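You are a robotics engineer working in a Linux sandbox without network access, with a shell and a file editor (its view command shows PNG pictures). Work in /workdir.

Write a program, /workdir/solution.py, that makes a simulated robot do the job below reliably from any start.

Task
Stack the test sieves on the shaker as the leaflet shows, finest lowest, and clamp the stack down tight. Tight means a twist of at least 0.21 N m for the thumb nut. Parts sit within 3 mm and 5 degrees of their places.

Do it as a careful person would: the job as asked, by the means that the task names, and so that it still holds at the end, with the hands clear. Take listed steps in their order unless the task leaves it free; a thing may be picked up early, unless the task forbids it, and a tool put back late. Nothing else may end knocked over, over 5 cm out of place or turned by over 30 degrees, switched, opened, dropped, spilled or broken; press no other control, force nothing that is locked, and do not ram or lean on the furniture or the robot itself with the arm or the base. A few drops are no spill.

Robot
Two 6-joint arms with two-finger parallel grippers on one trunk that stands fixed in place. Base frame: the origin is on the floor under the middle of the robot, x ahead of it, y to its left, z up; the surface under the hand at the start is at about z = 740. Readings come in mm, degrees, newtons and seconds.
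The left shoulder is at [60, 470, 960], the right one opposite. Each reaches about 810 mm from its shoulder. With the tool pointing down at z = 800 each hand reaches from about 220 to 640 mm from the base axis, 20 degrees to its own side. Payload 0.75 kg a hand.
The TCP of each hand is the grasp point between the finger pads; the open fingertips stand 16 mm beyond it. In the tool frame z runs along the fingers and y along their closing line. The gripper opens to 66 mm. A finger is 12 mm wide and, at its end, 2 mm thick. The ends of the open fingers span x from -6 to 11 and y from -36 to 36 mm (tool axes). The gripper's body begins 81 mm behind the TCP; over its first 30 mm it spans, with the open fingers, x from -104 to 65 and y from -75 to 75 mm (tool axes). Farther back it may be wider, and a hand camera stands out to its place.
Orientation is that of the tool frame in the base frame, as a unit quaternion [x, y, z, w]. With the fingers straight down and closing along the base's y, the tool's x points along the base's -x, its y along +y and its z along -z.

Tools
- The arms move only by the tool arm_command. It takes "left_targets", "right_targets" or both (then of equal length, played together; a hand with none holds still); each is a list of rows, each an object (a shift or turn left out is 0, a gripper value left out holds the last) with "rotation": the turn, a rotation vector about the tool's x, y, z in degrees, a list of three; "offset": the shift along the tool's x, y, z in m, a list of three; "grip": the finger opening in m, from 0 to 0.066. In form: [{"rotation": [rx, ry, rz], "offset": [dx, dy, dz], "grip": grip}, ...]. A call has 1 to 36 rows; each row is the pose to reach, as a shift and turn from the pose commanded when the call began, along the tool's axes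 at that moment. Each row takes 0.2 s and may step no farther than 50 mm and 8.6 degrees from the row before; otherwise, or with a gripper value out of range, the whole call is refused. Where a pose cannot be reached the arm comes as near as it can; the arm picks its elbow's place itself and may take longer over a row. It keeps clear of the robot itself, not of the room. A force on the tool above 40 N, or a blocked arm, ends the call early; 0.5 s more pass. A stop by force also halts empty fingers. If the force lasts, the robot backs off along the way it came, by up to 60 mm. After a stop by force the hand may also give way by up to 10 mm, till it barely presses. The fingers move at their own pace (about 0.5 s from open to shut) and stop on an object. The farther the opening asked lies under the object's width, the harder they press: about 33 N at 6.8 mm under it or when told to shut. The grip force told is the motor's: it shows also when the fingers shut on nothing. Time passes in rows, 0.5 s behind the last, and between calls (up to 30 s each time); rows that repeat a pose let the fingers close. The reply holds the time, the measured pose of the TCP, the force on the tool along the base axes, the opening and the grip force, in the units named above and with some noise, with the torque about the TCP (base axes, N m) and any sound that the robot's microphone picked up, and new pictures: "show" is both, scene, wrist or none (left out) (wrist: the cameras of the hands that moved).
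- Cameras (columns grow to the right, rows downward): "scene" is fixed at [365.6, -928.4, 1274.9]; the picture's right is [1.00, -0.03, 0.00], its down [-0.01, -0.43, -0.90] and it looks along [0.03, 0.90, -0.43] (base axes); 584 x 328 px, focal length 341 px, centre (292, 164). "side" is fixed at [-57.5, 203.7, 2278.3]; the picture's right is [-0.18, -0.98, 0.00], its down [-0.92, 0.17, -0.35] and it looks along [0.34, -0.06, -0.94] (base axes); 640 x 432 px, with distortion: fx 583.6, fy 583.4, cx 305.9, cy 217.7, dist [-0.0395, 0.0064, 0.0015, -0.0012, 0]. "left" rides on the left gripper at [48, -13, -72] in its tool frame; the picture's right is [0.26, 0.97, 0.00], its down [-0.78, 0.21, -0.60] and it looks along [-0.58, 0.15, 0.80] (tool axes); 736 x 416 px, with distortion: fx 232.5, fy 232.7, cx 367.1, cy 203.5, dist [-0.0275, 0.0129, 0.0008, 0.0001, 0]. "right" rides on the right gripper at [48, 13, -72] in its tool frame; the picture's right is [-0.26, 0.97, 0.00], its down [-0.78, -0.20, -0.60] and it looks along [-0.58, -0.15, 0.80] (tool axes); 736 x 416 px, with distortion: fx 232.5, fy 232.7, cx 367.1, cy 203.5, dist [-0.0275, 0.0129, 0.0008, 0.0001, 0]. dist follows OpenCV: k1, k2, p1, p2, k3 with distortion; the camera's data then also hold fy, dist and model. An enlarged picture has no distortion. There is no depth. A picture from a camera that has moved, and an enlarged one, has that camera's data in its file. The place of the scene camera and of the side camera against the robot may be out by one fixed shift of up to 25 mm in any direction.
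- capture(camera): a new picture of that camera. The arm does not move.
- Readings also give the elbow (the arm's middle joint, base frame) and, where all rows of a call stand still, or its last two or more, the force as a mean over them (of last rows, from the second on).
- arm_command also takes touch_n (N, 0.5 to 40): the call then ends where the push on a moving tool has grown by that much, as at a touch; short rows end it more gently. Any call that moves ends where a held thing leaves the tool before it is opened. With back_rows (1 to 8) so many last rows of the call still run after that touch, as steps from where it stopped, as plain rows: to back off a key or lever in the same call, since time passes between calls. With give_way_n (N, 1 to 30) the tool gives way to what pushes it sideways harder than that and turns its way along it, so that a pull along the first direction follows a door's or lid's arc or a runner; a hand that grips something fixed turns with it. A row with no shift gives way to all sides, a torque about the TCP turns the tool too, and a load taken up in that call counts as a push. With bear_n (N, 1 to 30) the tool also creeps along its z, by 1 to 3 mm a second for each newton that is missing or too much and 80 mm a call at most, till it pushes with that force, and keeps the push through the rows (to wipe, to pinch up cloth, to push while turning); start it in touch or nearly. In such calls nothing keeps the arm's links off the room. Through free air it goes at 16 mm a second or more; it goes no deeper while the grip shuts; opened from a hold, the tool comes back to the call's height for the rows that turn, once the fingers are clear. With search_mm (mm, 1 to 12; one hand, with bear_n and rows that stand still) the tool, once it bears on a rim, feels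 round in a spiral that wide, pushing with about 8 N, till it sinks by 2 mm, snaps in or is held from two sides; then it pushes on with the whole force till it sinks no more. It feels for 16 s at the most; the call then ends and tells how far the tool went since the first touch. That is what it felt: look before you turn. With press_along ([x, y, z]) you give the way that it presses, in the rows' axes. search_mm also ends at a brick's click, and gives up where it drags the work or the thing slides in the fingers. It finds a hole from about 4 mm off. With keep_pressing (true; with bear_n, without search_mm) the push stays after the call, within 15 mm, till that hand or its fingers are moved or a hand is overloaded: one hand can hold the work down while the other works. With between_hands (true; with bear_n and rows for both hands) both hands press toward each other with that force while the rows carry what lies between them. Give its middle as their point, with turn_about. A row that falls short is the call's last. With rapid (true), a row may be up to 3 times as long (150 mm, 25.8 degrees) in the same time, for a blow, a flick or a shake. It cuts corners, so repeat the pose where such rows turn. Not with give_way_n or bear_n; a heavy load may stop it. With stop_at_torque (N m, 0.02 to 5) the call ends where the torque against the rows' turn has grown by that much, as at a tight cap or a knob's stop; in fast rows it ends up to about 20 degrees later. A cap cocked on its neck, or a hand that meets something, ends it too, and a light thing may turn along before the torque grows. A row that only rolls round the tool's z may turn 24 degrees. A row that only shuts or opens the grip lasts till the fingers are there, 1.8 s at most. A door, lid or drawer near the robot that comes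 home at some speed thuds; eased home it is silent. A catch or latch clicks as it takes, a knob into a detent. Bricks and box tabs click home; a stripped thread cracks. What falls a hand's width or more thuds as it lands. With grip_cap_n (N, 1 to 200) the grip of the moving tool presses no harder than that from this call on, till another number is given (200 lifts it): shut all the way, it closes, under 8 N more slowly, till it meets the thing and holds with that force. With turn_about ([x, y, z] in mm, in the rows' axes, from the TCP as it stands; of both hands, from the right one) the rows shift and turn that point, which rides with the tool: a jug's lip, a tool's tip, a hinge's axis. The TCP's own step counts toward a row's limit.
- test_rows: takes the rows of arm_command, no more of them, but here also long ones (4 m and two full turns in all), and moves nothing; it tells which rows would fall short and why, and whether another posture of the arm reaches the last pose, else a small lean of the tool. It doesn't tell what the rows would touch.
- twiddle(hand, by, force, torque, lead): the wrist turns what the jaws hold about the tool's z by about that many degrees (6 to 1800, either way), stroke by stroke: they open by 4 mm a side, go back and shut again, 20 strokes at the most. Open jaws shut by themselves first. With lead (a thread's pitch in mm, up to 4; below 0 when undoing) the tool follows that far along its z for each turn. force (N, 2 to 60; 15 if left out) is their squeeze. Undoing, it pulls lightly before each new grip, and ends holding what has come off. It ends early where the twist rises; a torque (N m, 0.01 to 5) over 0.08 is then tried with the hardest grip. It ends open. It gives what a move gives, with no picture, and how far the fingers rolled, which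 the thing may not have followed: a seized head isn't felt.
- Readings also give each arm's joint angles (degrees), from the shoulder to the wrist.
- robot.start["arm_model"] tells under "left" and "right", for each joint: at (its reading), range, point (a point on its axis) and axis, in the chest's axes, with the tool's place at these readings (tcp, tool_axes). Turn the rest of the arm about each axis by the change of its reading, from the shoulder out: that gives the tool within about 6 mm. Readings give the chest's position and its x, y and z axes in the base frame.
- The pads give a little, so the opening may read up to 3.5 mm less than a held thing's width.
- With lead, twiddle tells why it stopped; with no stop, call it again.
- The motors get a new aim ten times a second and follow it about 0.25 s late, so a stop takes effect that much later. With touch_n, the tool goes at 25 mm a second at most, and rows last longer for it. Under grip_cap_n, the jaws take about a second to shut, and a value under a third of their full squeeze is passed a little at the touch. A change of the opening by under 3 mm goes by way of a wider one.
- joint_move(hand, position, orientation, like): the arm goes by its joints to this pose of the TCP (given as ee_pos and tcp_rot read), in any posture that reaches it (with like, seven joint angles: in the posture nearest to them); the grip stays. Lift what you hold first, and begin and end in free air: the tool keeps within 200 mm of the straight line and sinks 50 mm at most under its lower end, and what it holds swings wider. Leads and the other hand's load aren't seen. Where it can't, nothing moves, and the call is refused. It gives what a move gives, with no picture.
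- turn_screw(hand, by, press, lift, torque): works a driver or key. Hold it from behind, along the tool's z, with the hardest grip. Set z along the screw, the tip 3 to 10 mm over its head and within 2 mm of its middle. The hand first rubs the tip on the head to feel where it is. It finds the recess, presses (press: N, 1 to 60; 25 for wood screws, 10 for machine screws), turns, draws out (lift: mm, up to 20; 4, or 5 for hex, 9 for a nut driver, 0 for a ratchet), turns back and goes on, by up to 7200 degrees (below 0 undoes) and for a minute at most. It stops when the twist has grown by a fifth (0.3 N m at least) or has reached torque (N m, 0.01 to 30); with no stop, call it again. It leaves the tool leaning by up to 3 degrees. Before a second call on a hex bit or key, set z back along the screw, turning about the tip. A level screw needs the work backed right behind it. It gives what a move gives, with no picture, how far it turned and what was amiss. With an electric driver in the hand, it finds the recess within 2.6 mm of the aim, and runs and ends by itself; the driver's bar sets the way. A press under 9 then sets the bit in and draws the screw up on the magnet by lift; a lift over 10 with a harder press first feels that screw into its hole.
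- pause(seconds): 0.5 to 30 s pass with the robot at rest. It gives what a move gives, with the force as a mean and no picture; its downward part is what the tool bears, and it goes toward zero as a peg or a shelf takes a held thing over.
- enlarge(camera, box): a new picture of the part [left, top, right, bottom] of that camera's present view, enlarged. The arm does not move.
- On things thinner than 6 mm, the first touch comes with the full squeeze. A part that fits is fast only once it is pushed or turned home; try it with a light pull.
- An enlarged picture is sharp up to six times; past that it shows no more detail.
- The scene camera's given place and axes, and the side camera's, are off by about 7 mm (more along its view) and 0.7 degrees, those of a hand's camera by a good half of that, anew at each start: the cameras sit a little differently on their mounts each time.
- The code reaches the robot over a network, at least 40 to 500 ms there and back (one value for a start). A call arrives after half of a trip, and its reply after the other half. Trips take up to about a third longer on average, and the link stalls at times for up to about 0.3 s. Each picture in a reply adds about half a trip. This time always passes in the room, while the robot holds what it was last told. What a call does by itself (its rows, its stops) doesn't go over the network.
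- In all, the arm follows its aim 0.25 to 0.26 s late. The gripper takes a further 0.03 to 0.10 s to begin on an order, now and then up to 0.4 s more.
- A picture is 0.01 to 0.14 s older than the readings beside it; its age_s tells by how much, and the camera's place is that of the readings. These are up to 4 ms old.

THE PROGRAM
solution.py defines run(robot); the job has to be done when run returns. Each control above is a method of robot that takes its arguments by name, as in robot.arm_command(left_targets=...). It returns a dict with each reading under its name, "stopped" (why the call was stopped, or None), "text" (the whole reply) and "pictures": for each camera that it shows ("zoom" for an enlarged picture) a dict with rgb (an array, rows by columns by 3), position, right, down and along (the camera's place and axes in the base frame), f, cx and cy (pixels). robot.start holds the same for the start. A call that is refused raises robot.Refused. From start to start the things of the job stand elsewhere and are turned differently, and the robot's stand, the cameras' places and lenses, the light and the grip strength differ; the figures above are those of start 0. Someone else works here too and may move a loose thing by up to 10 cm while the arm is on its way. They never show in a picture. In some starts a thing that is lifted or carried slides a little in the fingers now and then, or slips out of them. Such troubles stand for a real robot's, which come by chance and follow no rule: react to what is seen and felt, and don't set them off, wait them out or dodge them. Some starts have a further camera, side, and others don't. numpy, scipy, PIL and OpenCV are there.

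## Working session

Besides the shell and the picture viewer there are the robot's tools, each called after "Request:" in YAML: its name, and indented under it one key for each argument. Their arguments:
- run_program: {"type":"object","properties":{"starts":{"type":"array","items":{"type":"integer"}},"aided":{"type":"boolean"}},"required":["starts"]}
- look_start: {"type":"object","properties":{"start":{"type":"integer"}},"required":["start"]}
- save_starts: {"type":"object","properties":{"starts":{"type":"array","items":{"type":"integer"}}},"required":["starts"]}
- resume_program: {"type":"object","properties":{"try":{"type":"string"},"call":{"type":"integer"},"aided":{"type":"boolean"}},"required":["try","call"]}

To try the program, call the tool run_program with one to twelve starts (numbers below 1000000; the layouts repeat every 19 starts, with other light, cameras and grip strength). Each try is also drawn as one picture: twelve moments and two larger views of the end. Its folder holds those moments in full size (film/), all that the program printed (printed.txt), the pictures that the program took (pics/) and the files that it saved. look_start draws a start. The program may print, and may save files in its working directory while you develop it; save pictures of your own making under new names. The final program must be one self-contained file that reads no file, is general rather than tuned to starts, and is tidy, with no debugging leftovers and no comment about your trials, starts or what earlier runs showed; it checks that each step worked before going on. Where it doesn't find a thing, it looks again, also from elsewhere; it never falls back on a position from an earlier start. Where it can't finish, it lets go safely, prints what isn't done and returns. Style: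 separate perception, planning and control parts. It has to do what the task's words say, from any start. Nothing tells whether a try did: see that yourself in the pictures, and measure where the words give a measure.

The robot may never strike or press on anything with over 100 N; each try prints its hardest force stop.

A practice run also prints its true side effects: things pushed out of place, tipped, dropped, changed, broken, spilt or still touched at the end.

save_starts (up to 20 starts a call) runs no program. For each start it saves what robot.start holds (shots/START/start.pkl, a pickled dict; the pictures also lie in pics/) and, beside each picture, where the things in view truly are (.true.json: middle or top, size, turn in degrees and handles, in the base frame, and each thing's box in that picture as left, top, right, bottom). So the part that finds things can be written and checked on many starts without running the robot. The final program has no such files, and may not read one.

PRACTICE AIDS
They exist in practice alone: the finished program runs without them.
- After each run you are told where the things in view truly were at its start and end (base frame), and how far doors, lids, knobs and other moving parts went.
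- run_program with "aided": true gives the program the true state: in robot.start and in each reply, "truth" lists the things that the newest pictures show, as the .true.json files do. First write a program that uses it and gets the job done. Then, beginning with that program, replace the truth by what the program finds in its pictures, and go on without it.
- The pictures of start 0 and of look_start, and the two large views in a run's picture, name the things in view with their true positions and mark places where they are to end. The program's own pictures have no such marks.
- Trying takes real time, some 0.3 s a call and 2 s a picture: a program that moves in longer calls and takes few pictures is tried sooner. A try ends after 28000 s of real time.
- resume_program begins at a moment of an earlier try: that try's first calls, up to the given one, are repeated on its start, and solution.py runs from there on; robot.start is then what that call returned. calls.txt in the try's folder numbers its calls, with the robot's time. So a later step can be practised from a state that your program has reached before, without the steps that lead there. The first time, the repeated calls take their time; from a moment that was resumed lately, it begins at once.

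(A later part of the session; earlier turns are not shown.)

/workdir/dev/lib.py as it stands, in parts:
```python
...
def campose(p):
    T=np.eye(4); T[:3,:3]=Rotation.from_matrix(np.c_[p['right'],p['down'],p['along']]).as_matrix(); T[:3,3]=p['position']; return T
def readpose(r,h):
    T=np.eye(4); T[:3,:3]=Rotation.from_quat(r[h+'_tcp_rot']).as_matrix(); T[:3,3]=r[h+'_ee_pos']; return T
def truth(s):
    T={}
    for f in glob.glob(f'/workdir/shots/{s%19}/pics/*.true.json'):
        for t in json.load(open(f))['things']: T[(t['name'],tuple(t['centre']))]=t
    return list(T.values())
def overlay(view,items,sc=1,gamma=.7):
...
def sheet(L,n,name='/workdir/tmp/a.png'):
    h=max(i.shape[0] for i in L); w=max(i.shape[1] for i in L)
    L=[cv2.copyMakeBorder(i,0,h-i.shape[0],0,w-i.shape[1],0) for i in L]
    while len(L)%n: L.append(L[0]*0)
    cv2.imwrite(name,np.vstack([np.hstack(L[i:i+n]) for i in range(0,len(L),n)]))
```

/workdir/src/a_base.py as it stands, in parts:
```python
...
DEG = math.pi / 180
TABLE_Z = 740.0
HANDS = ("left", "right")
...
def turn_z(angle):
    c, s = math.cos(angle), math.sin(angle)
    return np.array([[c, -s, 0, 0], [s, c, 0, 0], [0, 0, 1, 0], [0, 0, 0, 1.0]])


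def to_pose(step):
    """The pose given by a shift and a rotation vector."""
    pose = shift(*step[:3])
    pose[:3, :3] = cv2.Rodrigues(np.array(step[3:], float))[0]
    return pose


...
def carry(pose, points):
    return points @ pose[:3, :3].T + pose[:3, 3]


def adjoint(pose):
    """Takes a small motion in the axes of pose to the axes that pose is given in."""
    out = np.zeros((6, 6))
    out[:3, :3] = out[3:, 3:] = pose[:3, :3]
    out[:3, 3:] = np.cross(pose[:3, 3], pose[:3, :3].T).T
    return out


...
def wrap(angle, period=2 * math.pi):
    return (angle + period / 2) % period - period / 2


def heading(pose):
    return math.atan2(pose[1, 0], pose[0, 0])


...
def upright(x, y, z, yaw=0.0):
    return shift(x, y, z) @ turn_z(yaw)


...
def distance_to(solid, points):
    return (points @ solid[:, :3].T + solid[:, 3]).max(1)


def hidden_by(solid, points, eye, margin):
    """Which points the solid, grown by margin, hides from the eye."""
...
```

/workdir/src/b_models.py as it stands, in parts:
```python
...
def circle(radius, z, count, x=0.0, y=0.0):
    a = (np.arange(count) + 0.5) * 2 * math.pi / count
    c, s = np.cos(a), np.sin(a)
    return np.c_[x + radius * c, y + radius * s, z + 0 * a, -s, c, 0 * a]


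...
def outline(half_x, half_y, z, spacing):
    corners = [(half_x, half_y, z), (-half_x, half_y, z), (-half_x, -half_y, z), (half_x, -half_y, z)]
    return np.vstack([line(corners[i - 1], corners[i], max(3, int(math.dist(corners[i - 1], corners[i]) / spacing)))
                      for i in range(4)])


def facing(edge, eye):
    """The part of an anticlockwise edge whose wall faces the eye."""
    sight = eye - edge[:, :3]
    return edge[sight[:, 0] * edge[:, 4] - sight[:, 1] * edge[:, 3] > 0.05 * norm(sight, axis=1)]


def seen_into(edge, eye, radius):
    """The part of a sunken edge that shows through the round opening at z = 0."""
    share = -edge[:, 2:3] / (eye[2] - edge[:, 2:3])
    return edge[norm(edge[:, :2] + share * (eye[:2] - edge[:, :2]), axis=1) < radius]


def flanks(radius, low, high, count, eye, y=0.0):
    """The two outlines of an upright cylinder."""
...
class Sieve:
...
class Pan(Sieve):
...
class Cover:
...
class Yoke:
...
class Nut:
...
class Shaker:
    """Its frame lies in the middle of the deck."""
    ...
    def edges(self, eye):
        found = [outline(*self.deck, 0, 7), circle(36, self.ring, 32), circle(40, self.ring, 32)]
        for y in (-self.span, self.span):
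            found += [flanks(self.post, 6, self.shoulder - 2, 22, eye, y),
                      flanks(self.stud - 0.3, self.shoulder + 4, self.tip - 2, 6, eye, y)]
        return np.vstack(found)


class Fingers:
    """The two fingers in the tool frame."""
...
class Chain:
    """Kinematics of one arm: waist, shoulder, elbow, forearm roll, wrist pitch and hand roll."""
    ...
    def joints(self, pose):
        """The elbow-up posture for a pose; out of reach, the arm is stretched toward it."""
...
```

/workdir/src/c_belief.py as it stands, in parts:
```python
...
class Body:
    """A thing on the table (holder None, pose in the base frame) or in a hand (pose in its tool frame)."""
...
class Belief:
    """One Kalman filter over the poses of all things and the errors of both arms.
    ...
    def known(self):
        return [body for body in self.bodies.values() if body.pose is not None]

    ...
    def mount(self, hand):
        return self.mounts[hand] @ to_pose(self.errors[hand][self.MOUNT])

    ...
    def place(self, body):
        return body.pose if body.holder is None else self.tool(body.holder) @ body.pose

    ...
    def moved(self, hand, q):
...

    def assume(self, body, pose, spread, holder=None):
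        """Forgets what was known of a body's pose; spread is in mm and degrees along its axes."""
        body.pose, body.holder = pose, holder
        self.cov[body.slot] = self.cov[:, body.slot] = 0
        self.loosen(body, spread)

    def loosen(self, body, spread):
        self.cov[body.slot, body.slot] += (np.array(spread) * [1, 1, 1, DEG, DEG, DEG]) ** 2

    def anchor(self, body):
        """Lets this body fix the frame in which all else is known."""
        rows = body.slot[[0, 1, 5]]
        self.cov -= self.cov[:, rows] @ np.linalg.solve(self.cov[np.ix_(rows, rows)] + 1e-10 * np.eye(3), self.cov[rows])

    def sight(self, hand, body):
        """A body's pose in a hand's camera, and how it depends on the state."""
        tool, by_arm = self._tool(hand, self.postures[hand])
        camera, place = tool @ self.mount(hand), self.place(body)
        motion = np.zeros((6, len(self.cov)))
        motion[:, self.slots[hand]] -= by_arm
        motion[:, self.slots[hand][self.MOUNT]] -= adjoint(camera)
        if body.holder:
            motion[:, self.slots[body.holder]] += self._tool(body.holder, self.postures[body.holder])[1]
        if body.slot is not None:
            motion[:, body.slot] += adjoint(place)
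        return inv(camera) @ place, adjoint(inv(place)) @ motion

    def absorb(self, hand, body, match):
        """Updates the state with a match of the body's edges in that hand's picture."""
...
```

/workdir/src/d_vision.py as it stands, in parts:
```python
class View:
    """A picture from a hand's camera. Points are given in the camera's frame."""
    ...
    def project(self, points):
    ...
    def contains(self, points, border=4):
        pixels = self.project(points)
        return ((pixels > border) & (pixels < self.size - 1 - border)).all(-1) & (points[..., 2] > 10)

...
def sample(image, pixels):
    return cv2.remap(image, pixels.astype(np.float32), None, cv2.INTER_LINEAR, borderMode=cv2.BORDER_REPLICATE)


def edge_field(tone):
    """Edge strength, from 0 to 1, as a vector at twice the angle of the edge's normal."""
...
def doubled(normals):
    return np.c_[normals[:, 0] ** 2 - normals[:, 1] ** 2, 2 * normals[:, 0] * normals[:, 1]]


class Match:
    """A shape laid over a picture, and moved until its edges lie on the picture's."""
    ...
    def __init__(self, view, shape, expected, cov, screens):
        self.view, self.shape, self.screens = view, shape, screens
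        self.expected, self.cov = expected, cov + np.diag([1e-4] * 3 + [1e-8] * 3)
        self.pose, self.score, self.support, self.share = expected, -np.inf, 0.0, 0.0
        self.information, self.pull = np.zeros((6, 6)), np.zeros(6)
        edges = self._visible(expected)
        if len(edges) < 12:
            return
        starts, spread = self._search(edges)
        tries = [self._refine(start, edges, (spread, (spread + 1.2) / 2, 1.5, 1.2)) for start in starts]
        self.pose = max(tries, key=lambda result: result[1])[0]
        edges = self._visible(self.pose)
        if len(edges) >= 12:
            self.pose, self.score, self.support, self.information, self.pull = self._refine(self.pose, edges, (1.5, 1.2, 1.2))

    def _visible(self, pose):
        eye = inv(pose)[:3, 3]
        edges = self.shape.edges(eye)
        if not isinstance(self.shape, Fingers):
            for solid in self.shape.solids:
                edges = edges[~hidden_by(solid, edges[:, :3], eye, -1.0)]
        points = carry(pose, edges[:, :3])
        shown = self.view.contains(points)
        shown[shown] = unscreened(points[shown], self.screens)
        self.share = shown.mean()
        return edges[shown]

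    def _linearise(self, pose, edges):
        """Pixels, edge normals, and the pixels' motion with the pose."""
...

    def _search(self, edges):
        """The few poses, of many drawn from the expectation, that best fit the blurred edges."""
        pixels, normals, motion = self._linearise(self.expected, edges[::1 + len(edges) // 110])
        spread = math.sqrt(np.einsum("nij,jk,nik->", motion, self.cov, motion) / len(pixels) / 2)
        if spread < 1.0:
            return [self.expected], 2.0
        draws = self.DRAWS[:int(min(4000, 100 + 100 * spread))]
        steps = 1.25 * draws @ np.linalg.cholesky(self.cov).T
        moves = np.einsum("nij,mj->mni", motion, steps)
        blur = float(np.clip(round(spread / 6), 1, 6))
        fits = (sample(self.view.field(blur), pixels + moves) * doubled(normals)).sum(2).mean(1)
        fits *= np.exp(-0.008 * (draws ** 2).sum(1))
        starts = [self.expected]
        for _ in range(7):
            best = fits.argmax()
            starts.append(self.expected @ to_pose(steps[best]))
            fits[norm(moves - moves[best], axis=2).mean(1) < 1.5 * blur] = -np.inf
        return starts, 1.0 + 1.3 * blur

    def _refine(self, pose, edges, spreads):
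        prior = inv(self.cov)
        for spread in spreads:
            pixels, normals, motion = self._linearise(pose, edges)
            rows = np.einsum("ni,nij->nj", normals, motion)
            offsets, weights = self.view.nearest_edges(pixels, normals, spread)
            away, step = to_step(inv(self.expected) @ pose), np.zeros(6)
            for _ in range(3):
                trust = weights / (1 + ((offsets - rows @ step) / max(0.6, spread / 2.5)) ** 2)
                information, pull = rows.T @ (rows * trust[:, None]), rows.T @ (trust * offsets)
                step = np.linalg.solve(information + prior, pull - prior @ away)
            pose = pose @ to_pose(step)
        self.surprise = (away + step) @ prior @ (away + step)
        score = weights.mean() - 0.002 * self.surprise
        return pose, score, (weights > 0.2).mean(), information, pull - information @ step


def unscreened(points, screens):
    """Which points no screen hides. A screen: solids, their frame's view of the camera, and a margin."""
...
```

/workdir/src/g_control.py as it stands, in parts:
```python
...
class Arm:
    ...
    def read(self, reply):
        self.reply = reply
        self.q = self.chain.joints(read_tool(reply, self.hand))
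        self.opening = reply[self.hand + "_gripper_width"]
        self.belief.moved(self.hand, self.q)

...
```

```bash
cd /workdir; cat > src/e_scene.py <<'E'
RINGS = ("pan", "purple", "blue", "green", "yellow", "orange", "red", "black")
HUES = {"purple": 268, "blue": 214, "green": 135, "yellow": 47, "orange": 24, "red": 2}
NUTS = ("first nut", "second nut")
SHAPES = {"shaker": Shaker(), "pan": Pan(), **{name: Sieve() for name in RINGS[1:]},
          "cover": Cover(), "yoke": Yoke(), **{name: Nut() for name in NUTS}}


class Scene:
    """Finds the things in pictures and keeps the belief about them up to date."""
    CORNER, CELLS, CELL = np.array([200.0, -680.0]), (330, 760), 2.0
    ON_TABLE = (40, 40, 0.1, 0.1, 0.1, 4)

    def __init__(self, belief):
        self.belief, self.bodies = belief, belief.bodies

    def screens(self, view, body=None):
        camera = self.belief.camera(view.hand)
        found = [(other.shape.solids, inv(self.belief.place(other)) @ camera, -1.0)
                 for other in self.belief.known() if other is not body]
        return found + [(Fingers(view.opening).solids, self.belief.mount(view.hand), 1.0)]

    def match(self, view, body, within=None):
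        """Fits a body in a picture; within says how many mm off its line of sight it may lie."""
        pose, motion = self.belief.sight(view.hand, body)
        cov = motion @ self.belief.cov @ motion.T
        if within:
            ray = inv(pose)[:3, 3] / norm(pose[:3, 3])
            across = np.c_[np.eye(3) - np.outer(ray, ray), np.zeros((3, 3))]
            cov = cov - cov @ across.T @ np.linalg.solve(across @ cov @ across.T + within ** 2 * np.eye(3), across @ cov)
        return Match(view, body.shape, pose, cov, [] if body.slot is None else self.screens(view, body))

    def track(self, view, body, support=0.6, share=0.25):
        match = self.match(view, body)
        found = match.support >= support and match.share >= share
        if found:
            self.belief.absorb(view.hand, body, match)
        return found

    def track_fingers(self, view):
        fingers = Body("fingers", Fingers(view.opening), None)
        fingers.pose, fingers.holder = np.eye(4), view.hand
        return self.track(view, fingers, 0.8)

    def shown(self, view, body):
        """The share of a body's outline that a picture should show."""
        points = carry(self.belief.sight(view.hand, body)[0], body.shape.stencil[::4, :3])
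        return (view.contains(points) & unscreened(points, self.screens(view, body))).mean()

    def candidates(self, view, shape, count):
        """The places on the table where the shape's outline best fits the picture, as seen from above."""
        top = TABLE_Z + shape.height
        cells = np.stack(np.indices(self.CELLS), -1) * self.CELL + self.CORNER
        points = carry(inv(self.belief.camera(view.hand)),
                       np.dstack([cells, np.full(self.CELLS, top + shape.stencil[0, 2])]))
        valid = cv2.erode(view.contains(points).astype(np.uint8), np.ones((5, 5)))
        field = cv2.GaussianBlur(edge_field(sample(view.tone, view.project(points))) * valid[..., None], (0, 0), 1.0)
        half = int(shape.radius / self.CELL) + 2
        yaws = np.arange(0, shape.period, 4 * DEG) if shape.period else [0.0]
        best, best_yaw = np.zeros(self.CELLS), np.zeros(self.CELLS)
        for yaw in yaws:
            spots = np.rint(carry(turn_z(yaw), shape.stencil[:, :3])[:, :2] / self.CELL).astype(int) + half
            along = carry(turn_z(yaw), shape.stencil[:, 3:])
            kernel = np.zeros((2 * half + 1, 2 * half + 1, 2), np.float32)
            np.add.at(kernel, tuple(spots.T), doubled(along[:, :2] * (1, -1)) / len(spots))
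            fit = sum(cv2.filter2D(field[..., i], -1, kernel[..., i], borderType=cv2.BORDER_CONSTANT) for i in (0, 1))
            best_yaw[fit > best] = yaw
            best = np.maximum(best, fit)
        peaks = np.argwhere((best == maximum_filter(best, 11)) & (best > 0.1))
        peaks = sorted(map(tuple, peaks), key=lambda cell: -best[cell])
        poses = [upright(*cells[cell], top, best_yaw[cell]) for cell in peaks]
        return [pose for pose in poses if not self.taken(pose, shape)][:count]

    def taken(self, pose, shape):
        """Whether a known thing stands where this one would."""
        girth = shape.half_width if isinstance(shape, Yoke) else min(shape.radius, 60)
        points = pose[None, :3, 3] + np.array([[0, 0, 0], [0, 0, -8], [0, 0, -16]])
        return any(distance_to(solid, carry(inv(other.pose), points)).min() < 0.6 * girth
                   for other in self.belief.known() if other.holder is None for solid in other.shape.solids)

    def colours(self, view, match, points):
        """The colours at these points of a matched body, over the colour of the table around it."""
        eye, shape = inv(match.pose)[:3, 3], match.shape
        around = np.vstack([circle(shape.radius + gap, -shape.height, 40) for gap in (14, 24)])[:, :3]
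        around = around[~hidden_by(shape.solids[0], around, eye, 3)]
        found = []
        for group in (points, around):
            group = carry(match.pose, group)
            group = group[view.contains(group, 1) & unscreened(group, match.screens)]
            if not len(group):
                return np.zeros((1, 3))
            found.append(sample(view.rgb, view.project(group)[None])[0].astype(float))
        table = found[1][found[1].sum(1) >= np.median(found[1].sum(1))]
        return found[0] / np.maximum(np.median(table, 0), 1)

    def paint(self, view, match):
        """Hue, saturation and lightness of a matched body."""
        eye, shape = inv(match.pose)[:3, 3], match.shape
        if isinstance(shape, Sieve):
            spots = np.vstack([circle(37.25, 0, 40), facing(circle(shape.radius, -9, 60), eye),
                               seen_into(circle(shape.bore, -8, 60), eye, shape.bore - 0.5)])
        elif isinstance(shape, Yoke):
            spots = outline(65, 6, 0, 5)
        else:
            spots = circle(0.7 * shape.radius, shape.stencil[0, 2], 40)
        colours = self.colours(view, match, spots[:, :3])
        chroma = np.ptp(colours, axis=1) / (colours.max(1) + 0.05)
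        vivid = np.median(colours[chroma >= np.median(chroma)], 0)
        hue, saturation, _ = cv2.cvtColor(vivid.astype(np.float32)[None, None], cv2.COLOR_RGB2HSV)[0, 0]
        return hue, saturation, np.percentile(colours.mean(1), 30)


E
cat > tmp/t2.py <<'E'
import sys; sys.path.insert(0,'dev')
from lib import *
import time
NAMES=list(RINGS)+['cover','yoke']+list(NUTS)
def load(s):
    L=pickle.load(open(f'runs/008_start{s}/log.pkl','rb')); st=L[0]
    ch={h:Chain(st['arm_model'][h],st['chest position']) for h in HANDS}
    B=Belief(ch,{h:inv(readpose(st,h))@campose(st['pictures'][h]) for h in HANDS},{**SHAPES,**{f'x{i}':Sieve() for i in range(0)}}); S=Scene(B)
    for h in HANDS: B.moved(h,ch[h].joints(readpose(st,h))); S.track_fingers(View(h,st['pictures'][h],st[h+'_gripper_width']))
    return L[1:],B,S
def view(B,p):
    h=p['hand']; B.moved(h,B.chains[h].joints(readpose(p['read'],h))); return View(h,p,p['read'][h+'_gripper_width'])
if __name__=='__main__':
  ims=[]
  for s in map(int,sys.argv[1:]):
    L,B,S=load(s); T=truth(s); TP=np.array([t['centre'][:2] for t in T])
    for i in (1,):
        v=view(B,L[i]); it=[]
        for nm,n in(('shaker',2),('blue',5),('cover',2),('yoke',2),('first nut',4)):
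            b=B.bodies[nm]; t=time.time(); C=S.candidates(v,b.shape,n); t=time.time()-t
            for c in C:
                B.assume(b,c,S.ON_TABLE); m=S.match(v,b,3); b.pose=None
                print(s,i,nm,'%.1fs'%t,c[:2,3],'sc %.2f sup %.2f sh %.2f'%(m.score,m.support,m.share),np.array(S.paint(v,m)))
                it.append((carry(m.pose,m._visible(m.pose)[:,:3]),(0,0,255) if m.support>.7 else (255,0,0)))
        ims.append(overlay(v,it))
  sheet(ims,2)
E
python tmp/t2.py 19 22 26 28
```

```text
19 1 shaker 0.9s [458.  96.] sc 0.92 sup 1.00 sh 0.21 [42.73  0.08  0.6 ]
19 1 shaker 0.9s [302. 258.] sc 0.21 sup 0.34 sh 0.74 [209.35   0.03   0.98]
19 1 blue 0.1s [306. 270.] sc 0.79 sup 0.97 sh 1.00 [220.5    0.55   0.39]
19 1 blue 0.1s [498. 406.] sc 0.55 sup 0.81 sh 1.00 [31.63  0.03  0.45]
19 1 blue 0.1s [428. 272.] sc 0.63 sup 0.83 sh 1.00 [2.96 0.71 0.28]
19 1 blue 0.1s [302.  88.] sc 0.60 sup 0.88 sh 1.00 [308.28   0.03   0.35]
19 1 blue 0.1s [440. -84.] sc 0.55 sup 0.81 sh 0.95 [270.92   0.22   0.55]
19 1 cover 0.1s [506. 420.] sc 0.67 sup 0.92 sh 1.00 [7.29 0.04 0.47]
19 1 cover 0.1s [306. 278.] sc 0.57 sup 0.86 sh 1.00 [226.55   0.17   0.66]
19 1 yoke 0.8s [406. 108.] sc 0.54 sup 0.75 sh 1.00 [27.08  0.06  1.26]
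19 1 yoke 0.8s [406.  82.] sc 0.57 sup 0.78 sh 1.00 [25.26  0.04  1.25]
19 1 first nut 0.1s [320. 100.] sc 0.29 sup 0.51 sh 1.00 [319.79   0.05   1.52]
19 1 first nut 0.1s [ 506. -214.] sc 0.34 sup 0.62 sh 0.73 [39.54  0.03  0.86]
19 1 first nut 0.1s [518. 428.] sc 0.37 sup 0.60 sh 1.00 [6.3  0.02 0.51]
19 1 first nut 0.1s [506. 418.] sc 0.36 sup 0.59 sh 1.00 [249.56   0.04   0.42]
22 1 shaker 0.8s [474.  46.] sc 0.90 sup 0.99 sh 0.37 [36.23  0.07  0.52]
22 1 shaker 0.8s [ 480. -122.] sc 0.24 sup 0.35 sh 0.62 [131.81   0.01   0.96]
22 1 blue 0.1s [344. 186.] sc 0.71 sup 0.88 sh 1.00 [219.17   0.6    0.33]
22 1 blue 0.1s [ 358. -136.] sc 0.60 sup 0.73 sh 1.00 [267.24   0.46   0.25]
22 1 blue 0.1s [ 492. -142.] sc 0.51 sup 0.78 sh 1.00 [181.74   0.     0.37]
22 1 blue 0.1s [ 508. -156.] sc 0.66 sup 0.96 sh 1.00 [289.22   0.05   0.15]
22 1 blue 0.1s [ 350. -120.] sc 0.49 sup 0.76 sh 1.00 [267.97   0.26   0.46]
22 1 cover 0.1s [ 362. -146.] sc 0.56 sup 0.74 sh 1.00 [270.55   0.42   0.38]
22 1 cover 0.1s [346. 188.] sc 0.61 sup 0.85 sh 1.00 [13.85  0.04  0.76]
22 1 yoke 0.8s [426.  30.] sc 0.60 sup 0.77 sh 1.00 [29.85  0.07  1.26]
22 1 yoke 0.8s [426.  58.] sc 0.61 sup 0.77 sh 1.00 [31.06  0.05  1.28]
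22 1 first nut 0.1s [316. -36.] sc 0.86 sup 0.99 sh 1.00 [44.17  0.67  1.26]
22 1 first nut 0.1s [344.  60.] sc 0.87 sup 0.97 sh 1.00 [57.48  0.19  1.7 ]
22 1 first nut 0.1s [ 372. -120.] sc 0.30 sup 0.52 sh 1.00 [233.99   0.03   1.16]
22 1 first nut 0.1s [ 502. -162.] sc 0.40 sup 0.80 sh 1.00 [24.32  0.01  1.06]
26 1 shaker 0.8s [472.  78.] sc 0.89 sup 0.97 sh 0.16 [34.56  0.08  0.62]
26 1 shaker 0.8s [366. 214.] sc 0.17 sup 0.30 sh 1.00 [232.92   0.03   0.98]
26 1 blue 0.1s [374. 222.] sc 0.64 sup 0.79 sh 1.00 [219.57   0.57   0.33]
26 1 blue 0.1s [526. 378.] sc 0.60 sup 0.94 sh 1.00 [262.6    0.04   0.43]
26 1 blue 0.1s [286. -26.] sc 0.67 sup 0.82 sh 0.81 [268.09   0.46   0.32]
26 1 blue 0.1s [490. 472.] sc 0.54 sup 0.77 sh 0.84 [32.21  0.02  0.43]
26 1 blue 0.1s [442.  10.] sc 0.26 sup 0.42 sh 0.68 [30.23  0.07  0.66]
26 1 cover 0.1s [378. 228.] sc 0.52 sup 0.72 sh 1.00 [234.58   0.06   0.69]
26 1 cover 0.1s [538. 390.] sc 0.37 sup 0.64 sh 1.00 [248.48   0.02   0.33]
26 1 yoke 0.8s [422.  88.] sc 0.59 sup 0.77 sh 1.00 [21.89  0.06  1.33]
26 1 yoke 0.8s [422.  58.] sc 0.58 sup 0.77 sh 1.00 [27.91  0.05  1.27]
26 1 first nut 0.1s [400. -78.] sc 0.78 sup 1.00 sh 1.00 [41.78  0.73  0.77]
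26 1 first nut 0.1s [550. 120.] sc -inf sup 0.00 sh 0.00 [0. 0. 0.]
26 1 first nut 0.1s [508. 494.] sc 0.31 sup 0.51 sh 1.00 [19.81  0.05  0.56]
26 1 first nut 0.1s [490. -46.] sc 0.33 sup 0.56 sh 0.24 [0. 0. 0.]
28 1 shaker 0.9s [348. 224.] sc 0.20 sup 0.36 sh 0.92 [73.59  0.01  0.82]
28 1 shaker 0.9s [414. -66.] sc 0.21 sup 0.37 sh 0.66 [19.5   0.01  0.95]
28 1 blue 0.1s [424. -82.] sc 0.55 sup 0.83 sh 1.00 [273.43   0.49   0.25]
28 1 blue 0.1s [354. 232.] sc 0.65 sup 0.83 sh 1.00 [220.24   0.63   0.37]
28 1 blue 0.1s [548. 318.] sc 0.70 sup 0.90 sh 0.60 [47.62  0.74  0.39]
28 1 blue 0.1s [528. 448.] sc 0.57 sup 0.89 sh 1.00 [34.93  0.05  0.44]
28 1 blue 0.1s [514. 438.] sc 0.46 sup 0.80 sh 1.00 [341.32   0.04   0.43]
28 1 cover 0.1s [430. -90.] sc 0.54 sup 0.78 sh 1.00 [272.66   0.35   0.47]
28 1 cover 0.1s [356. 236.] sc 0.48 sup 0.71 sh 1.00 [25.34  0.05  0.71]
28 1 yoke 0.8s [432. 112.] sc 0.47 sup 0.83 sh 0.95 [42.53  0.09  0.17]
28 1 yoke 0.8s [444. 112.] sc 0.52 sup 0.84 sh 0.94 [34.61  0.11  0.13]
28 1 first nut 0.1s [330. 146.] sc 0.91 sup 1.00 sh 1.00 [45.05  0.64  1.44]
28 1 first nut 0.1s [356.  24.] sc 0.79 sup 0.92 sh 1.00 [53.6   0.47  1.3 ]
28 1 first nut 0.1s [434. -66.] sc 0.27 sup 0.39 sh 1.00 [221.39   0.08   1.47]
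28 1 first nut 0.1s [486. 112.] sc -inf sup 0.00 sh 0.04 [0. 0. 0.]
```

View /workdir/tmp/a.png

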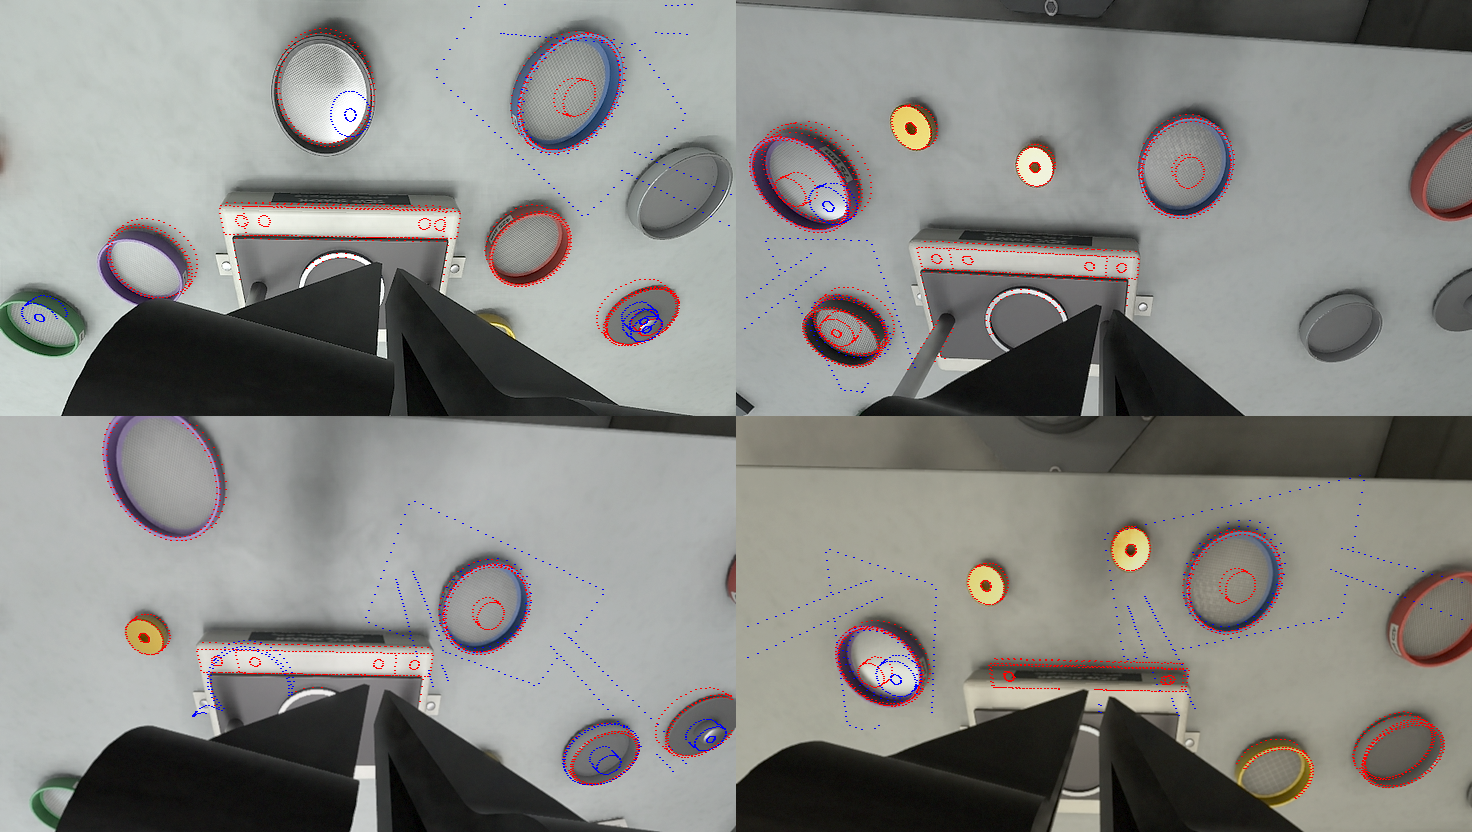

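```bash
cd /workdir; cat >> src/e_scene.py <<'E'
E
python - <<'E'
s=open('/workdir/src/e_scene.py').read().rstrip()+'''

    def trial(self, view, name, pose):
        """Fits the named body at a candidate place, without changing the belief."""
        body = self.bodies[name]
        kept = body.pose, body.holder, self.belief.cov.copy()
        self.belief.assume(body, pose, self.ON_TABLE)
        match = self.match(view, body, 3)
        body.pose, body.holder, self.belief.cov = kept
        return match

    def adopt(self, view, name, pose, match):
        body = self.bodies[name]
        self.belief.assume(body, pose, self.ON_TABLE)
        self.belief.absorb(view.hand, body, match)
        body.label_known = False

    def find_shaker(self, view):
        for pose in self.candidates(view, SHAPES["shaker"], 3):
            pose = upright(*pose[:3, 3], wrap(heading(pose), math.pi))
            match = self.trial(view, "shaker", pose)
            if match.support > 0.8 and match.share > 0.3:
                self.adopt(view, "shaker", pose, match)
                self.belief.anchor(self.bodies["shaker"])
                return True
        return False


'''
open('/workdir/src/e_scene.py','w').write(s)
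E
cat > tmp/t3.py <<'E'
import sys; sys.path.insert(0,'tmp')
from t2 import *
ims=[]
for s in map(int,sys.argv[1:]):
    L,B,S=load(s); T=truth(s); TP=np.array([t['centre'][:2] for t in T])
    for i in (2,1,0):
        v=view(B,L[i])
        if S.find_shaker(v): break
    print(s,'shaker in view',i,B.bodies['shaker'].pose[:3,3])
    for i in (0,1,2):
        v=view(B,L[i]); m=S.match(v,B.bodies['shaker']); ok=S.track(v,B.bodies['shaker'],.7,.15); print('   ',i,ok,'%.2f %.2f %.2f %.1f'%(m.score,m.support,m.share,getattr(m,'surprise',0)),end='')
        it=[(carry(m.pose,m._visible(m.pose)[:,:3]),(0,0,255))]
        if i==0:
            g=np.stack(np.meshgrid(np.arange(-1.7,1.7,.03),np.arange(-.9,.9,.03)),-1).reshape(-1,2); P=np.c_[g,np.ones(len(g))]*300
            it.append((P[~unscreened(P,[(Fingers(v.opening).solids,B.mount(v.hand),1.)])],(0,255,0)))
        if s in(19,22) and i!=1: ims.append(overlay(v,it,gamma=.45))
    print()
sheet(ims,2)
E
python tmp/t3.py 19 20 21 22 23 24 25 26 27 28
```

```text
19 shaker in view 2 [498.74  99.18 785.  ]
    0 True 0.85 1.00 0.22 5.9    1 True 0.83 1.00 0.22 0.9    2 True 0.80 0.98 0.99 7.1
20 shaker in view 2 [490.47  44.84 785.  ]
    0 False 0.90 1.00 0.14 1.3    1 False 0.91 1.00 0.14 1.5    2 True 0.82 0.99 0.89 0.2
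21 shaker in view 2 [489.34 179.59 785.  ]
    0 False -inf 0.00 0.03 0.0    1 False -inf 0.00 0.03 0.0    2 True 0.75 0.97 0.84 0.1
22 shaker in view 2 [478.22  39.02 785.  ]
    0 True 0.77 0.98 0.39 6.4    1 True 0.69 0.94 0.39 0.6    2 True 0.65 0.85 0.96 4.1
23 shaker in view 2 [498.98  47.04 785.  ]
    0 True 0.80 1.00 0.31 3.7    1 True 0.74 0.96 0.31 1.4    2 True 0.81 0.98 0.95 1.9
24 shaker in view 2 [486.01 132.89 785.  ]
    0 False 0.92 1.00 0.08 0.3    1 False 0.90 1.00 0.08 0.6    2 True 0.79 1.00 0.94 0.1
25 shaker in view 2 [493.35  42.22 785.  ]
    0 False -inf 0.00 0.00 0.0    1 False -inf 0.00 0.00 0.0    2 True 0.80 0.99 0.84 0.0
26 shaker in view 2 [485.42  96.88 785.  ]
    0 True 0.86 1.00 0.16 4.6    1 True 0.88 1.00 0.16 1.0    2 True 0.78 0.99 0.99 7.6
27 shaker in view 2 [488.56  37.74 785.  ]
    0 False 0.92 1.00 0.09 0.8    1 False 0.91 1.00 0.09 1.0    2 True 0.80 1.00 0.93 0.3
28 shaker in view 2 [485.62  83.43 785.  ]
    0 False -inf 0.00 0.02 0.0    1 False -inf 0.00 0.02 0.0    2 True 0.79 0.98 0.93 0.0
```

View /workdir/tmp/a.png

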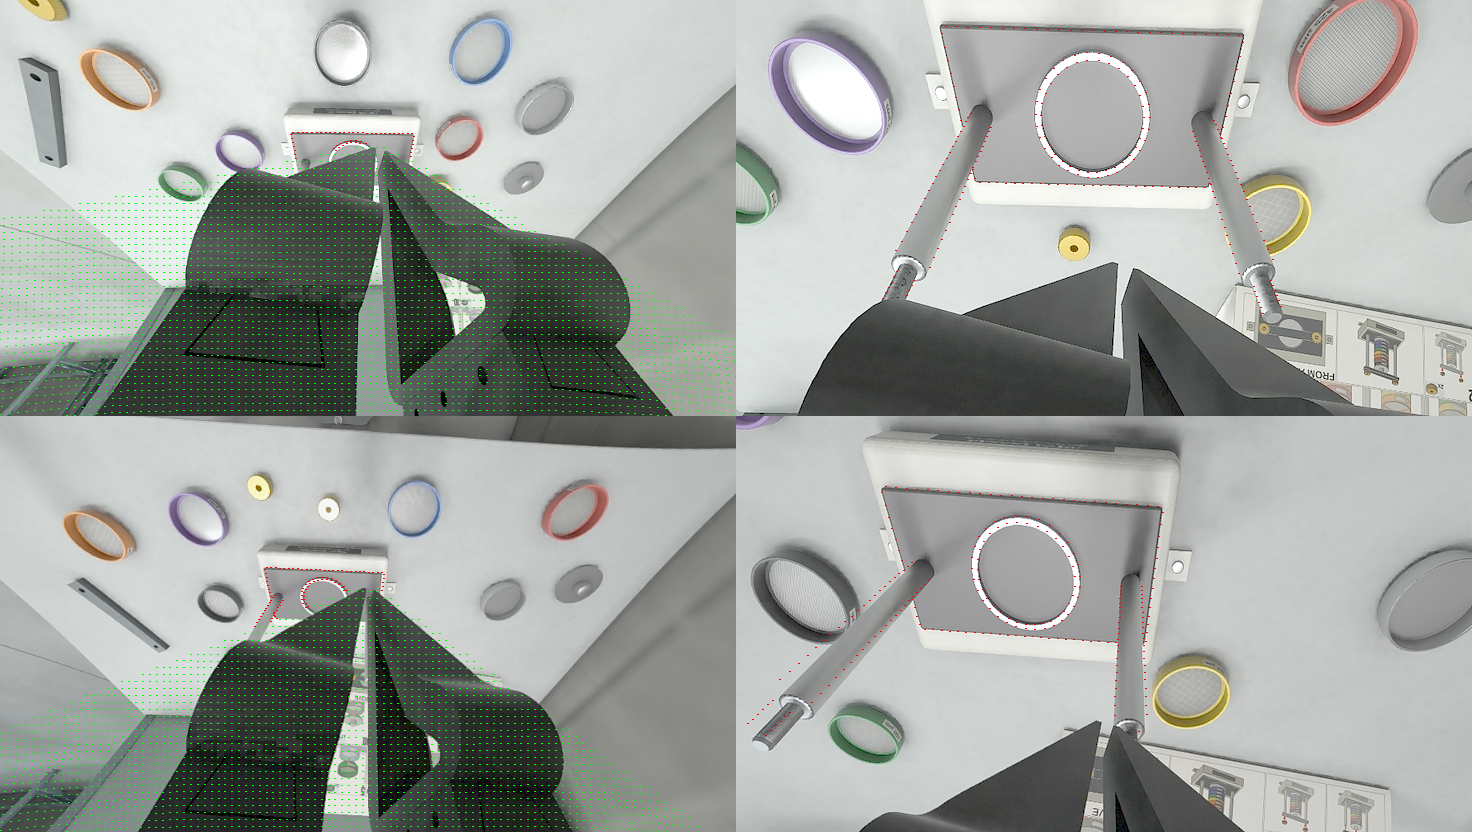

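```bash
cd /workdir; python - <<'E'
s=open('/workdir/src/d_vision.py').read()
a=s.index('        starts, spread = self._search(edges)'); b=s.index('    def _visible')
s=s[:a]+'''        best = self._search(expected, edges, None)
        for _ in range(3):
            if best[2] > 0.97:
                break
            again = self._search(best[0], edges, 5.0)
            if again[1] < best[1] + 0.01:
                break
            best = again
        self.pose = best[0]
        edges = self._visible(self.pose)
        if len(edges) >= 12:
            self.pose, self.score, self.support, self.information, self.pull = self._refine(self.pose, edges, (1.5, 1.2, 1.2))

'''+s[b:]
a=s.index('    def _search'); b=s.index('    def _refine')
s=s[:a]+'''    def _search(self, pose, edges, within):
        """Draws poses round this one, at most some pixels away, and refines those that best fit the blurred edges."""
        pixels, normals, motion = self._linearise(pose, edges[::1 + len(edges) // 110])
        metric = np.einsum("nij,nik->jk", motion, motion) / len(pixels)
        cov = inv(inv(self.cov) + metric / within ** 2 * 2) if within else self.cov
        spread = math.sqrt(np.trace(metric @ cov) / 2)
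        draws = self.DRAWS[:int(min(4000, 300 + 200 * spread))]
        steps = 1.2 * draws @ np.linalg.cholesky(cov).T
        moves = np.einsum("nij,mj->mni", motion, steps)
        blur = float(np.clip(round(spread / 5), 1, 6))
        fits = (sample(self.view.field(blur), pixels + moves) * doubled(normals)).sum(2).mean(1)
        fits *= np.exp(-0.008 * (draws ** 2).sum(1))
        starts = [pose]
        for _ in range(int(min(6, 2 * spread))):
            best = fits.argmax()
            starts.append(pose @ to_pose(steps[best]))
            fits[norm(moves - moves[best], axis=2).mean(1) < 1.5 * blur] = -np.inf
        spreads = np.linspace(1 + 1.3 * blur, 1.2, 4)
        return max((self._refine(start, edges, spreads) for start in starts), key=lambda result: result[1])

'''+s[b:]
open('/workdir/src/d_vision.py','w').write(s)
s=open('/workdir/src/b_models.py').read()
s=s.replace("found += [flanks(self.post, 6, self.shoulder - 2, 22, eye, y),","found += [flanks(self.post, 6, self.shoulder - 2, 22, eye, y), circle(self.post - 0.2, self.shoulder, 14, 0, y),")
open('/workdir/src/b_models.py','w').write(s)
E
cat > tmp/t4.py <<'E'
import sys; sys.path.insert(0,'tmp')
from t2 import *
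ims=[]; rows=[]
for s in map(int,sys.argv[1:]):
    L,B,S=load(s); T=truth(s); sh=pickle.load(open('tmp/shakers.pkl','rb'))[s%19]
    order=sorted(T,key=lambda t:0); 
    import re
    v=view(B,L[2]); S.find_shaker(v); m=S.match(v,B.bodies['shaker']); print(s,'shaker %.2f %.2f'%(m.score,m.support))
    off=B.bodies['shaker'].pose[:2,3]-np.array(sh[:2]); TP=np.array([t['centre'][:2] for t in T])+off
    done=set()
    for i in (2,1,4,3,7,6):
        v=view(B,L[i]); S.track(v,B.bodies['shaker'],.8,.15)
        for b in B.known():
            if b.name!='shaker' and S.shown(v,b)>.6: S.track(v,b,.7)
        for rep in range(2):
          for nm in('pan','first nut','cover','yoke'):
            for c in S.candidates(v,SHAPES[nm],6):
                if S.taken(c,SHAPES[nm]): continue
                d=norm(TP-c[:2,3],axis=1); k=d.argmin(); real=T[k]['name'] if d[k]<45 else '-'
                res={}
                for n2 in (('pan','blue','cover') if nm in('pan','cover') else (nm,)):
                    c2=c.copy(); c2[2,3]=TABLE_Z+SHAPES[n2].height; m=S.trial(v,n2,c2); res[n2]=(m,c2)
                    rows.append((s,i,n2,real,m.score,m.support,m.share,*S.paint(v,m),d[k]))
                want={'catch pan':'pan','test sieve':'blue','sieve cover':'cover','clamp yoke':'yoke','thumb nut':'first nut'}.get(real)
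                if want in res and res[want][0].support>.8 and res[want][0].share>.5 and k not in done:
                    name=want if want in('pan','cover','yoke') else [n for n in (RINGS[1:] if want=='blue' else NUTS) if B.bodies[n].pose is None][0]
                    S.adopt(v,name,res[want][1],res[want][0]); done.add(k)
    print('  found',len(done),[T[k]['name'] for k in range(12) if k not in done],'err',np.array([norm(TP-b.pose[:2,3],axis=1).min() for b in B.known()[1:]]).round(1))
pickle.dump(rows,open('tmp/rows%s.pkl'%sys.argv[1],'wb'))
E
export OMP_NUM_THREADS=1; time (python tmp/t4.py 19 20 21 22 23 > tmp/o1 & python tmp/t4.py 24 25 26 27 28 > tmp/o2; wait); cat tmp/o1 tmp/o2
cat > tmp/q.py <<'E'
import pickle,numpy as np,collections
np.set_printoptions(precision=2,suppress=True,linewidth=200)
R=pickle.load(open('tmp/rows19.pkl','rb'))+pickle.load(open('tmp/rows24.pkl','rb'))
G=collections.defaultdict(list)
for r in R:
    if r[6]>.6: G[r[2],r[3]].append(r[4:])
for k in sorted(G):
    a=np.array(G[k]); print(k,len(a),'score',np.percentile(a[:,0],[0,20,50,100]),'sup',np.percentile(a[:,1],[0,20,50,100]),'sat',np.percentile(a[:,4],[0,50,100]),'L',np.percentile(a[:,5],[0,50,100]))
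a=np.array(G['blue','test sieve']); a=a[a[:,1]>.8]; c=a[a[:,4]>.25]; print(np.sort((c[:,3]+30)%360-30).round(0), c[:,4].min()); print(a[a[:,4]<=.25][:,4:6].T)
E
python tmp/q.py
```

```text
19 shaker 0.81 0.98
  found 10 ['test sieve', 'test sieve'] err [13.   3.4  2.1  3.3  2.9 28.9  4.8  7.2  2.7  5.6]
20 shaker 0.82 0.99
  found 11 ['test sieve'] err [1.2 0.3 1.4 0.7 0.8 1.6 1.8 1.4 1.2 0.9 0.4]
21 shaker 0.75 0.98
  found 10 ['catch pan', 'test sieve'] err [17.5 27.3 22.  26.6 18.1 18.7 36.1 17.6  9.3 13.5]
22 shaker 0.82 1.00
  found 11 ['test sieve'] err [16.4  9.8 14.8 10.4  9.4 18.4 18.  21.8 22.5  8.5  6. ]
23 shaker 0.80 0.98
  found 11 ['test sieve'] err [2.4 2.  1.3 1.7 1.  2.9 0.9 3.7 3.7 1.9 1.2]
24 shaker 0.79 0.99
  found 10 ['test sieve', 'test sieve'] err [1.5 0.9 1.9 2.4 3.4 2.5 1.1 2.6 2.3 1.5]
25 shaker 0.80 0.99
  found 12 [] err [12.  12.9 11.8 15.7  8.8 11.2 17.5 20.5 27.8 23.3 12.8  4.9]
26 shaker 0.78 0.98
  found 12 [] err [ 7.   6.  10.   7.7  4.1  8.4  3.9  8.7  9.  13.   4.2  8.2]
27 shaker 0.78 0.99
  found 12 [] err [1.5 1.4 2.6 1.5 0.5 0.1 3.  3.4 2.2 4.6 1.8 2.9]
28 shaker 0.78 0.98
  found 12 [] err [ 2.   1.4  2.2 10.6  0.5  3.   3.1  2.   3.9  8.6  3.2  5.2]
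('blue', '-') 395 score [0.01 0.09 0.12 0.56] sup [0.03 0.16 0.23 0.91] sat [0.   0.02 0.53] L [0.24 0.88 1.06]
('blue', 'catch pan') 18 score [0.45 0.48 0.6  0.64] sup [0.7  0.77 0.8  0.94] sat [0.01 0.03 0.05] L [0.33 0.38 0.51]
('blue', 'sieve cover') 10 score [0.45 0.47 0.49 0.52] sup [0.68 0.71 0.75 0.83] sat [0.01 0.03 0.04] L [0.45 0.51 0.82]
('blue', 'test sieve') 150 score [0.41 0.54 0.59 0.83] sup [0.56 0.72 0.78 1.  ] sat [0.01 0.47 0.86] L [0.15 0.3  0.53]
('blue', 'thumb nut') 7 score [0.1  0.14 0.16 0.22] sup [0.15 0.22 0.27 0.36] sat [0.01 0.02 0.28] L [0.84 0.9  0.94]
('cover', '-') 488 score [0.   0.05 0.08 0.55] sup [0.   0.1  0.15 0.9 ] sat [0.   0.01 0.48] L [0.23 0.95 1.05]
('cover', 'catch pan') 18 score [0.3  0.36 0.37 0.48] sup [0.52 0.58 0.61 0.68] sat [0.02 0.03 0.05] L [0.44 0.55 1.04]
('cover', 'sieve cover') 10 score [0.53 0.57 0.63 0.85] sup [0.86 0.91 0.95 0.99] sat [0.03 0.03 0.05] L [0.43 0.52 1.48]
('cover', 'test sieve') 156 score [0.21 0.41 0.48 0.68] sup [0.37 0.62 0.75 0.96] sat [0.01 0.09 0.89] L [0.08 0.62 1.45]
('cover', 'thumb nut') 7 score [0.1  0.13 0.14 0.2 ] sup [0.18 0.24 0.26 0.39] sat [0.   0.05 0.51] L [0.88 0.96 0.99]
('first nut', '-') 191 score [0.03 0.19 0.39 0.6 ] sup [0.07 0.32 0.61 0.93] sat [0.   0.07 0.6 ] L [0.23 0.68 2.35]
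('first nut', 'catch pan') 2 score [0.21 0.21 0.21 0.21] sup [0.33 0.33 0.33 0.33] sat [0.07 0.07 0.07] L [1.18 1.18 1.18]
('first nut', 'clamp yoke') 2 score [0.11 0.11 0.11 0.11] sup [0.16 0.16 0.16 0.16] sat [0.01 0.01 0.01] L [1. 1. 1.]
('first nut', 'sieve cover') 2 score [0.18 0.22 0.28 0.38] sup [0.33 0.4  0.51 0.7 ] sat [0.03 0.03 0.03] L [0.51 0.71 0.91]
('first nut', 'test sieve') 57 score [0.15 0.21 0.29 0.49] sup [0.26 0.39 0.52 0.91] sat [0.01 0.03 0.21] L [0.49 1.01 1.71]
('first nut', 'thumb nut') 22 score [0.13 0.71 0.73 0.83] sup [0.22 0.93 0.96 1.  ] sat [0.   0.62 0.8 ] L [0.43 1.18 1.69]
('pan', '-') 401 score [0.01 0.09 0.12 0.56] sup [0.03 0.16 0.23 0.91] sat [0.   0.02 0.53] L [0.24 0.88 1.04]
('pan', 'catch pan') 18 score [0.45 0.48 0.6  0.64] sup [0.7  0.77 0.8  0.94] sat [0.01 0.03 0.05] L [0.33 0.38 0.51]
('pan', 'sieve cover') 10 score [0.45 0.47 0.49 0.52] sup [0.68 0.71 0.75 0.83] sat [0.01 0.03 0.04] L [0.45 0.51 0.82]
('pan', 'test sieve') 150 score [0.41 0.54 0.59 0.83] sup [0.56 0.72 0.78 1.  ] sat [0.01 0.47 0.86] L [0.15 0.3  0.53]
('pan', 'thumb nut') 7 score [0.1  0.14 0.16 0.22] sup [0.15 0.22 0.27 0.36] sat [0.01 0.02 0.28] L [0.84 0.9  0.94]
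('yoke', '-') 161 score [0.03 0.11 0.23 0.61] sup [0.06 0.22 0.39 0.83] sat [0.   0.02 0.23] L [0.11 0.84 1.09]
('yoke', 'clamp yoke') 10 score [0.25 0.68 0.85 0.9 ] sup [0.31 0.86 1.   1.  ] sat [0.01 0.04 0.08] L [0.41 0.56 0.93]
('yoke', 'test sieve') 4 score [0.09 0.09 0.15 0.21] sup [0.19 0.19 0.27 0.35] sat [0.01 0.02 0.03] L [0.31 0.65 1.  ]
('yoke', 'thumb nut') 4 score [0.13 0.13 0.19 0.25] sup [0.29 0.29 0.35 0.41] sat [0.01 0.01 0.01] L [0.82 0.87 0.93]
[  3.   3.   3.   3.   3.   4.   4.  18.  19.  19.  20.  20.  21.  22.  23.  23.  44.  44.  44.  45.  46.  46.  47.  47.  48.  48. 117. 119. 121. 125. 126. 127. 130. 133. 219. 219. 220. 220. 220.
 220. 220. 221. 222. 267. 267. 268. 268. 269.] 0.34935086965560913
[[0.16 0.06 0.08 0.05 0.04 0.07 0.04 0.04]
 [0.22 0.18 0.15 0.18 0.17 0.22 0.26 0.2 ]]
real	3m9.605s
user	6m2.639s
sys	0m2.385s
```

```bash
cd /workdir; python - <<'E'
s=open('/workdir/src/c_belief.py').read()
a=s.index('    def assume'); b=s.index('    def loosen')
s=s[:a]+'''    def assume(self, body, pose, spread, holder=None):
        """Forgets what was known of a body's pose.

        The spread, in mm and degrees along its axes, is relative to the holder or else to the shaker.
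        """
        body.pose, body.holder = pose, holder
        self.cov[body.slot] = self.cov[:, body.slot] = 0
        shaker = self.bodies["shaker"]
        if holder is None and body is not shaker:
            follow = adjoint(inv(pose) @ shaker.pose)
            self.cov[body.slot] = follow @ self.cov[shaker.slot]
            self.cov[:, body.slot] = self.cov[:, shaker.slot] @ follow.T
        self.loosen(body, spread)

'''+s[b:]
a=s.index('    def anchor'); b=s.index('    def sight')
s=s[:a]+s[b:]
open('/workdir/src/c_belief.py','w').write(s)
s=open('/workdir/src/e_scene.py').read()
s=s.replace('''                self.belief.anchor(self.bodies["shaker"])\n''','')
s=s.replace("        poses = [upright(*cells[cell], top, best_yaw[cell]) for cell in peaks]\n","        poses = [upright(*cells[cell], top, best_yaw[cell]) for cell in peaks]\n        self.dbg={tuple(cells[c]):best[c] for c in peaks}\n")
open('/workdir/src/e_scene.py','w').write(s)
E
cat > tmp/t5.py <<'E'
import sys; sys.path.insert(0,'tmp')
from t2 import *
ims=[]; vals=[]
for s in map(int,sys.argv[1:]):
    L,B,S=load(s); T=truth(s); sh=pickle.load(open('tmp/shakers.pkl','rb'))[s%19]
    v=view(B,L[2]); S.find_shaker(v)
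    for i in (1,):
        v=view(B,L[i]); S.track(v,B.bodies['shaker'],.8,.15)
        sp=B.bodies['shaker'].pose; TP=carry(sp,np.array([t['centre'] for t in T])-[sh[0],sh[1],785])[:,:2]
        for c in S.candidates(v,SHAPES['pan'],7):
            d=norm(TP-c[:2,3],axis=1); k=d.argmin(); real=T[k]['name'] if d[k]<45 else '-'
            n2={'catch pan':'pan','sieve cover':'cover'}.get(real,'blue'); c2=c.copy(); c2[2,3]=TABLE_Z+SHAPES[n2].height; m=S.trial(v,n2,c2)
            print(s,real,'d %.0f cand %.2f sc %.2f sup %.2f sh %.2f'%(d[k],S.dbg[tuple(c[:2,3])],m.score,m.support,m.share))
            if real!='-' and m.share>.8:
                im=overlay(v,[(carry(m.pose,m._visible(m.pose)[:,:3]),(0,255,0))],3); u=(v.project(m.pose[:3,3])*3).astype(int)
                ims.append(cv2.getRectSubPix(im,(380,380),(float(u[0]),float(u[1]))))
sheet(ims[:15],5)
E
python tmp/t5.py 19 22 28
```

```text
19 test sieve d 2 cand 0.79 sc 0.67 sup 0.87 sh 1.00
19 test sieve d 2 cand 0.77 sc 0.79 sup 0.96 sh 1.00
19 test sieve d 22 cand 0.71 sc 0.52 sup 0.82 sh 0.97
19 test sieve d 10 cand 0.70 sc 0.47 sup 0.72 sh 1.00
19 test sieve d 29 cand 0.67 sc 0.50 sup 0.77 sh 0.55
19 sieve cover d 22 cand 0.66 sc 0.64 sup 0.93 sh 1.00
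19 catch pan d 20 cand 0.60 sc 0.49 sup 0.76 sh 1.00
22 test sieve d 1 cand 0.78 sc 0.66 sup 0.97 sh 1.00
22 test sieve d 0 cand 0.76 sc 0.60 sup 0.73 sh 1.00
22 test sieve d 23 cand 0.74 sc 0.50 sup 0.78 sh 1.00
22 test sieve d 2 cand 0.74 sc 0.71 sup 0.90 sh 1.00
22 test sieve d 19 cand 0.72 sc 0.49 sup 0.79 sh 1.00
22 catch pan d 24 cand 0.60 sc 0.50 sup 0.82 sh 1.00
22 catch pan d 1 cand 0.58 sc 0.62 sup 0.92 sh 1.00
28 test sieve d 2 cand 0.76 sc 0.53 sup 0.81 sh 1.00
28 test sieve d 2 cand 0.73 sc 0.65 sup 0.83 sh 1.00
28 test sieve d 19 cand 0.71 sc 0.65 sup 0.88 sh 0.60
28 catch pan d 4 cand 0.58 sc 0.58 sup 0.88 sh 1.00
28 catch pan d 22 cand 0.57 sc 0.46 sup 0.77 sh 1.00
28 test sieve d 18 cand 0.48 sc 0.43 sup 0.69 sh 0.78
28 test sieve d 3 cand 0.45 sc 0.59 sup 0.80 sh 0.68
```

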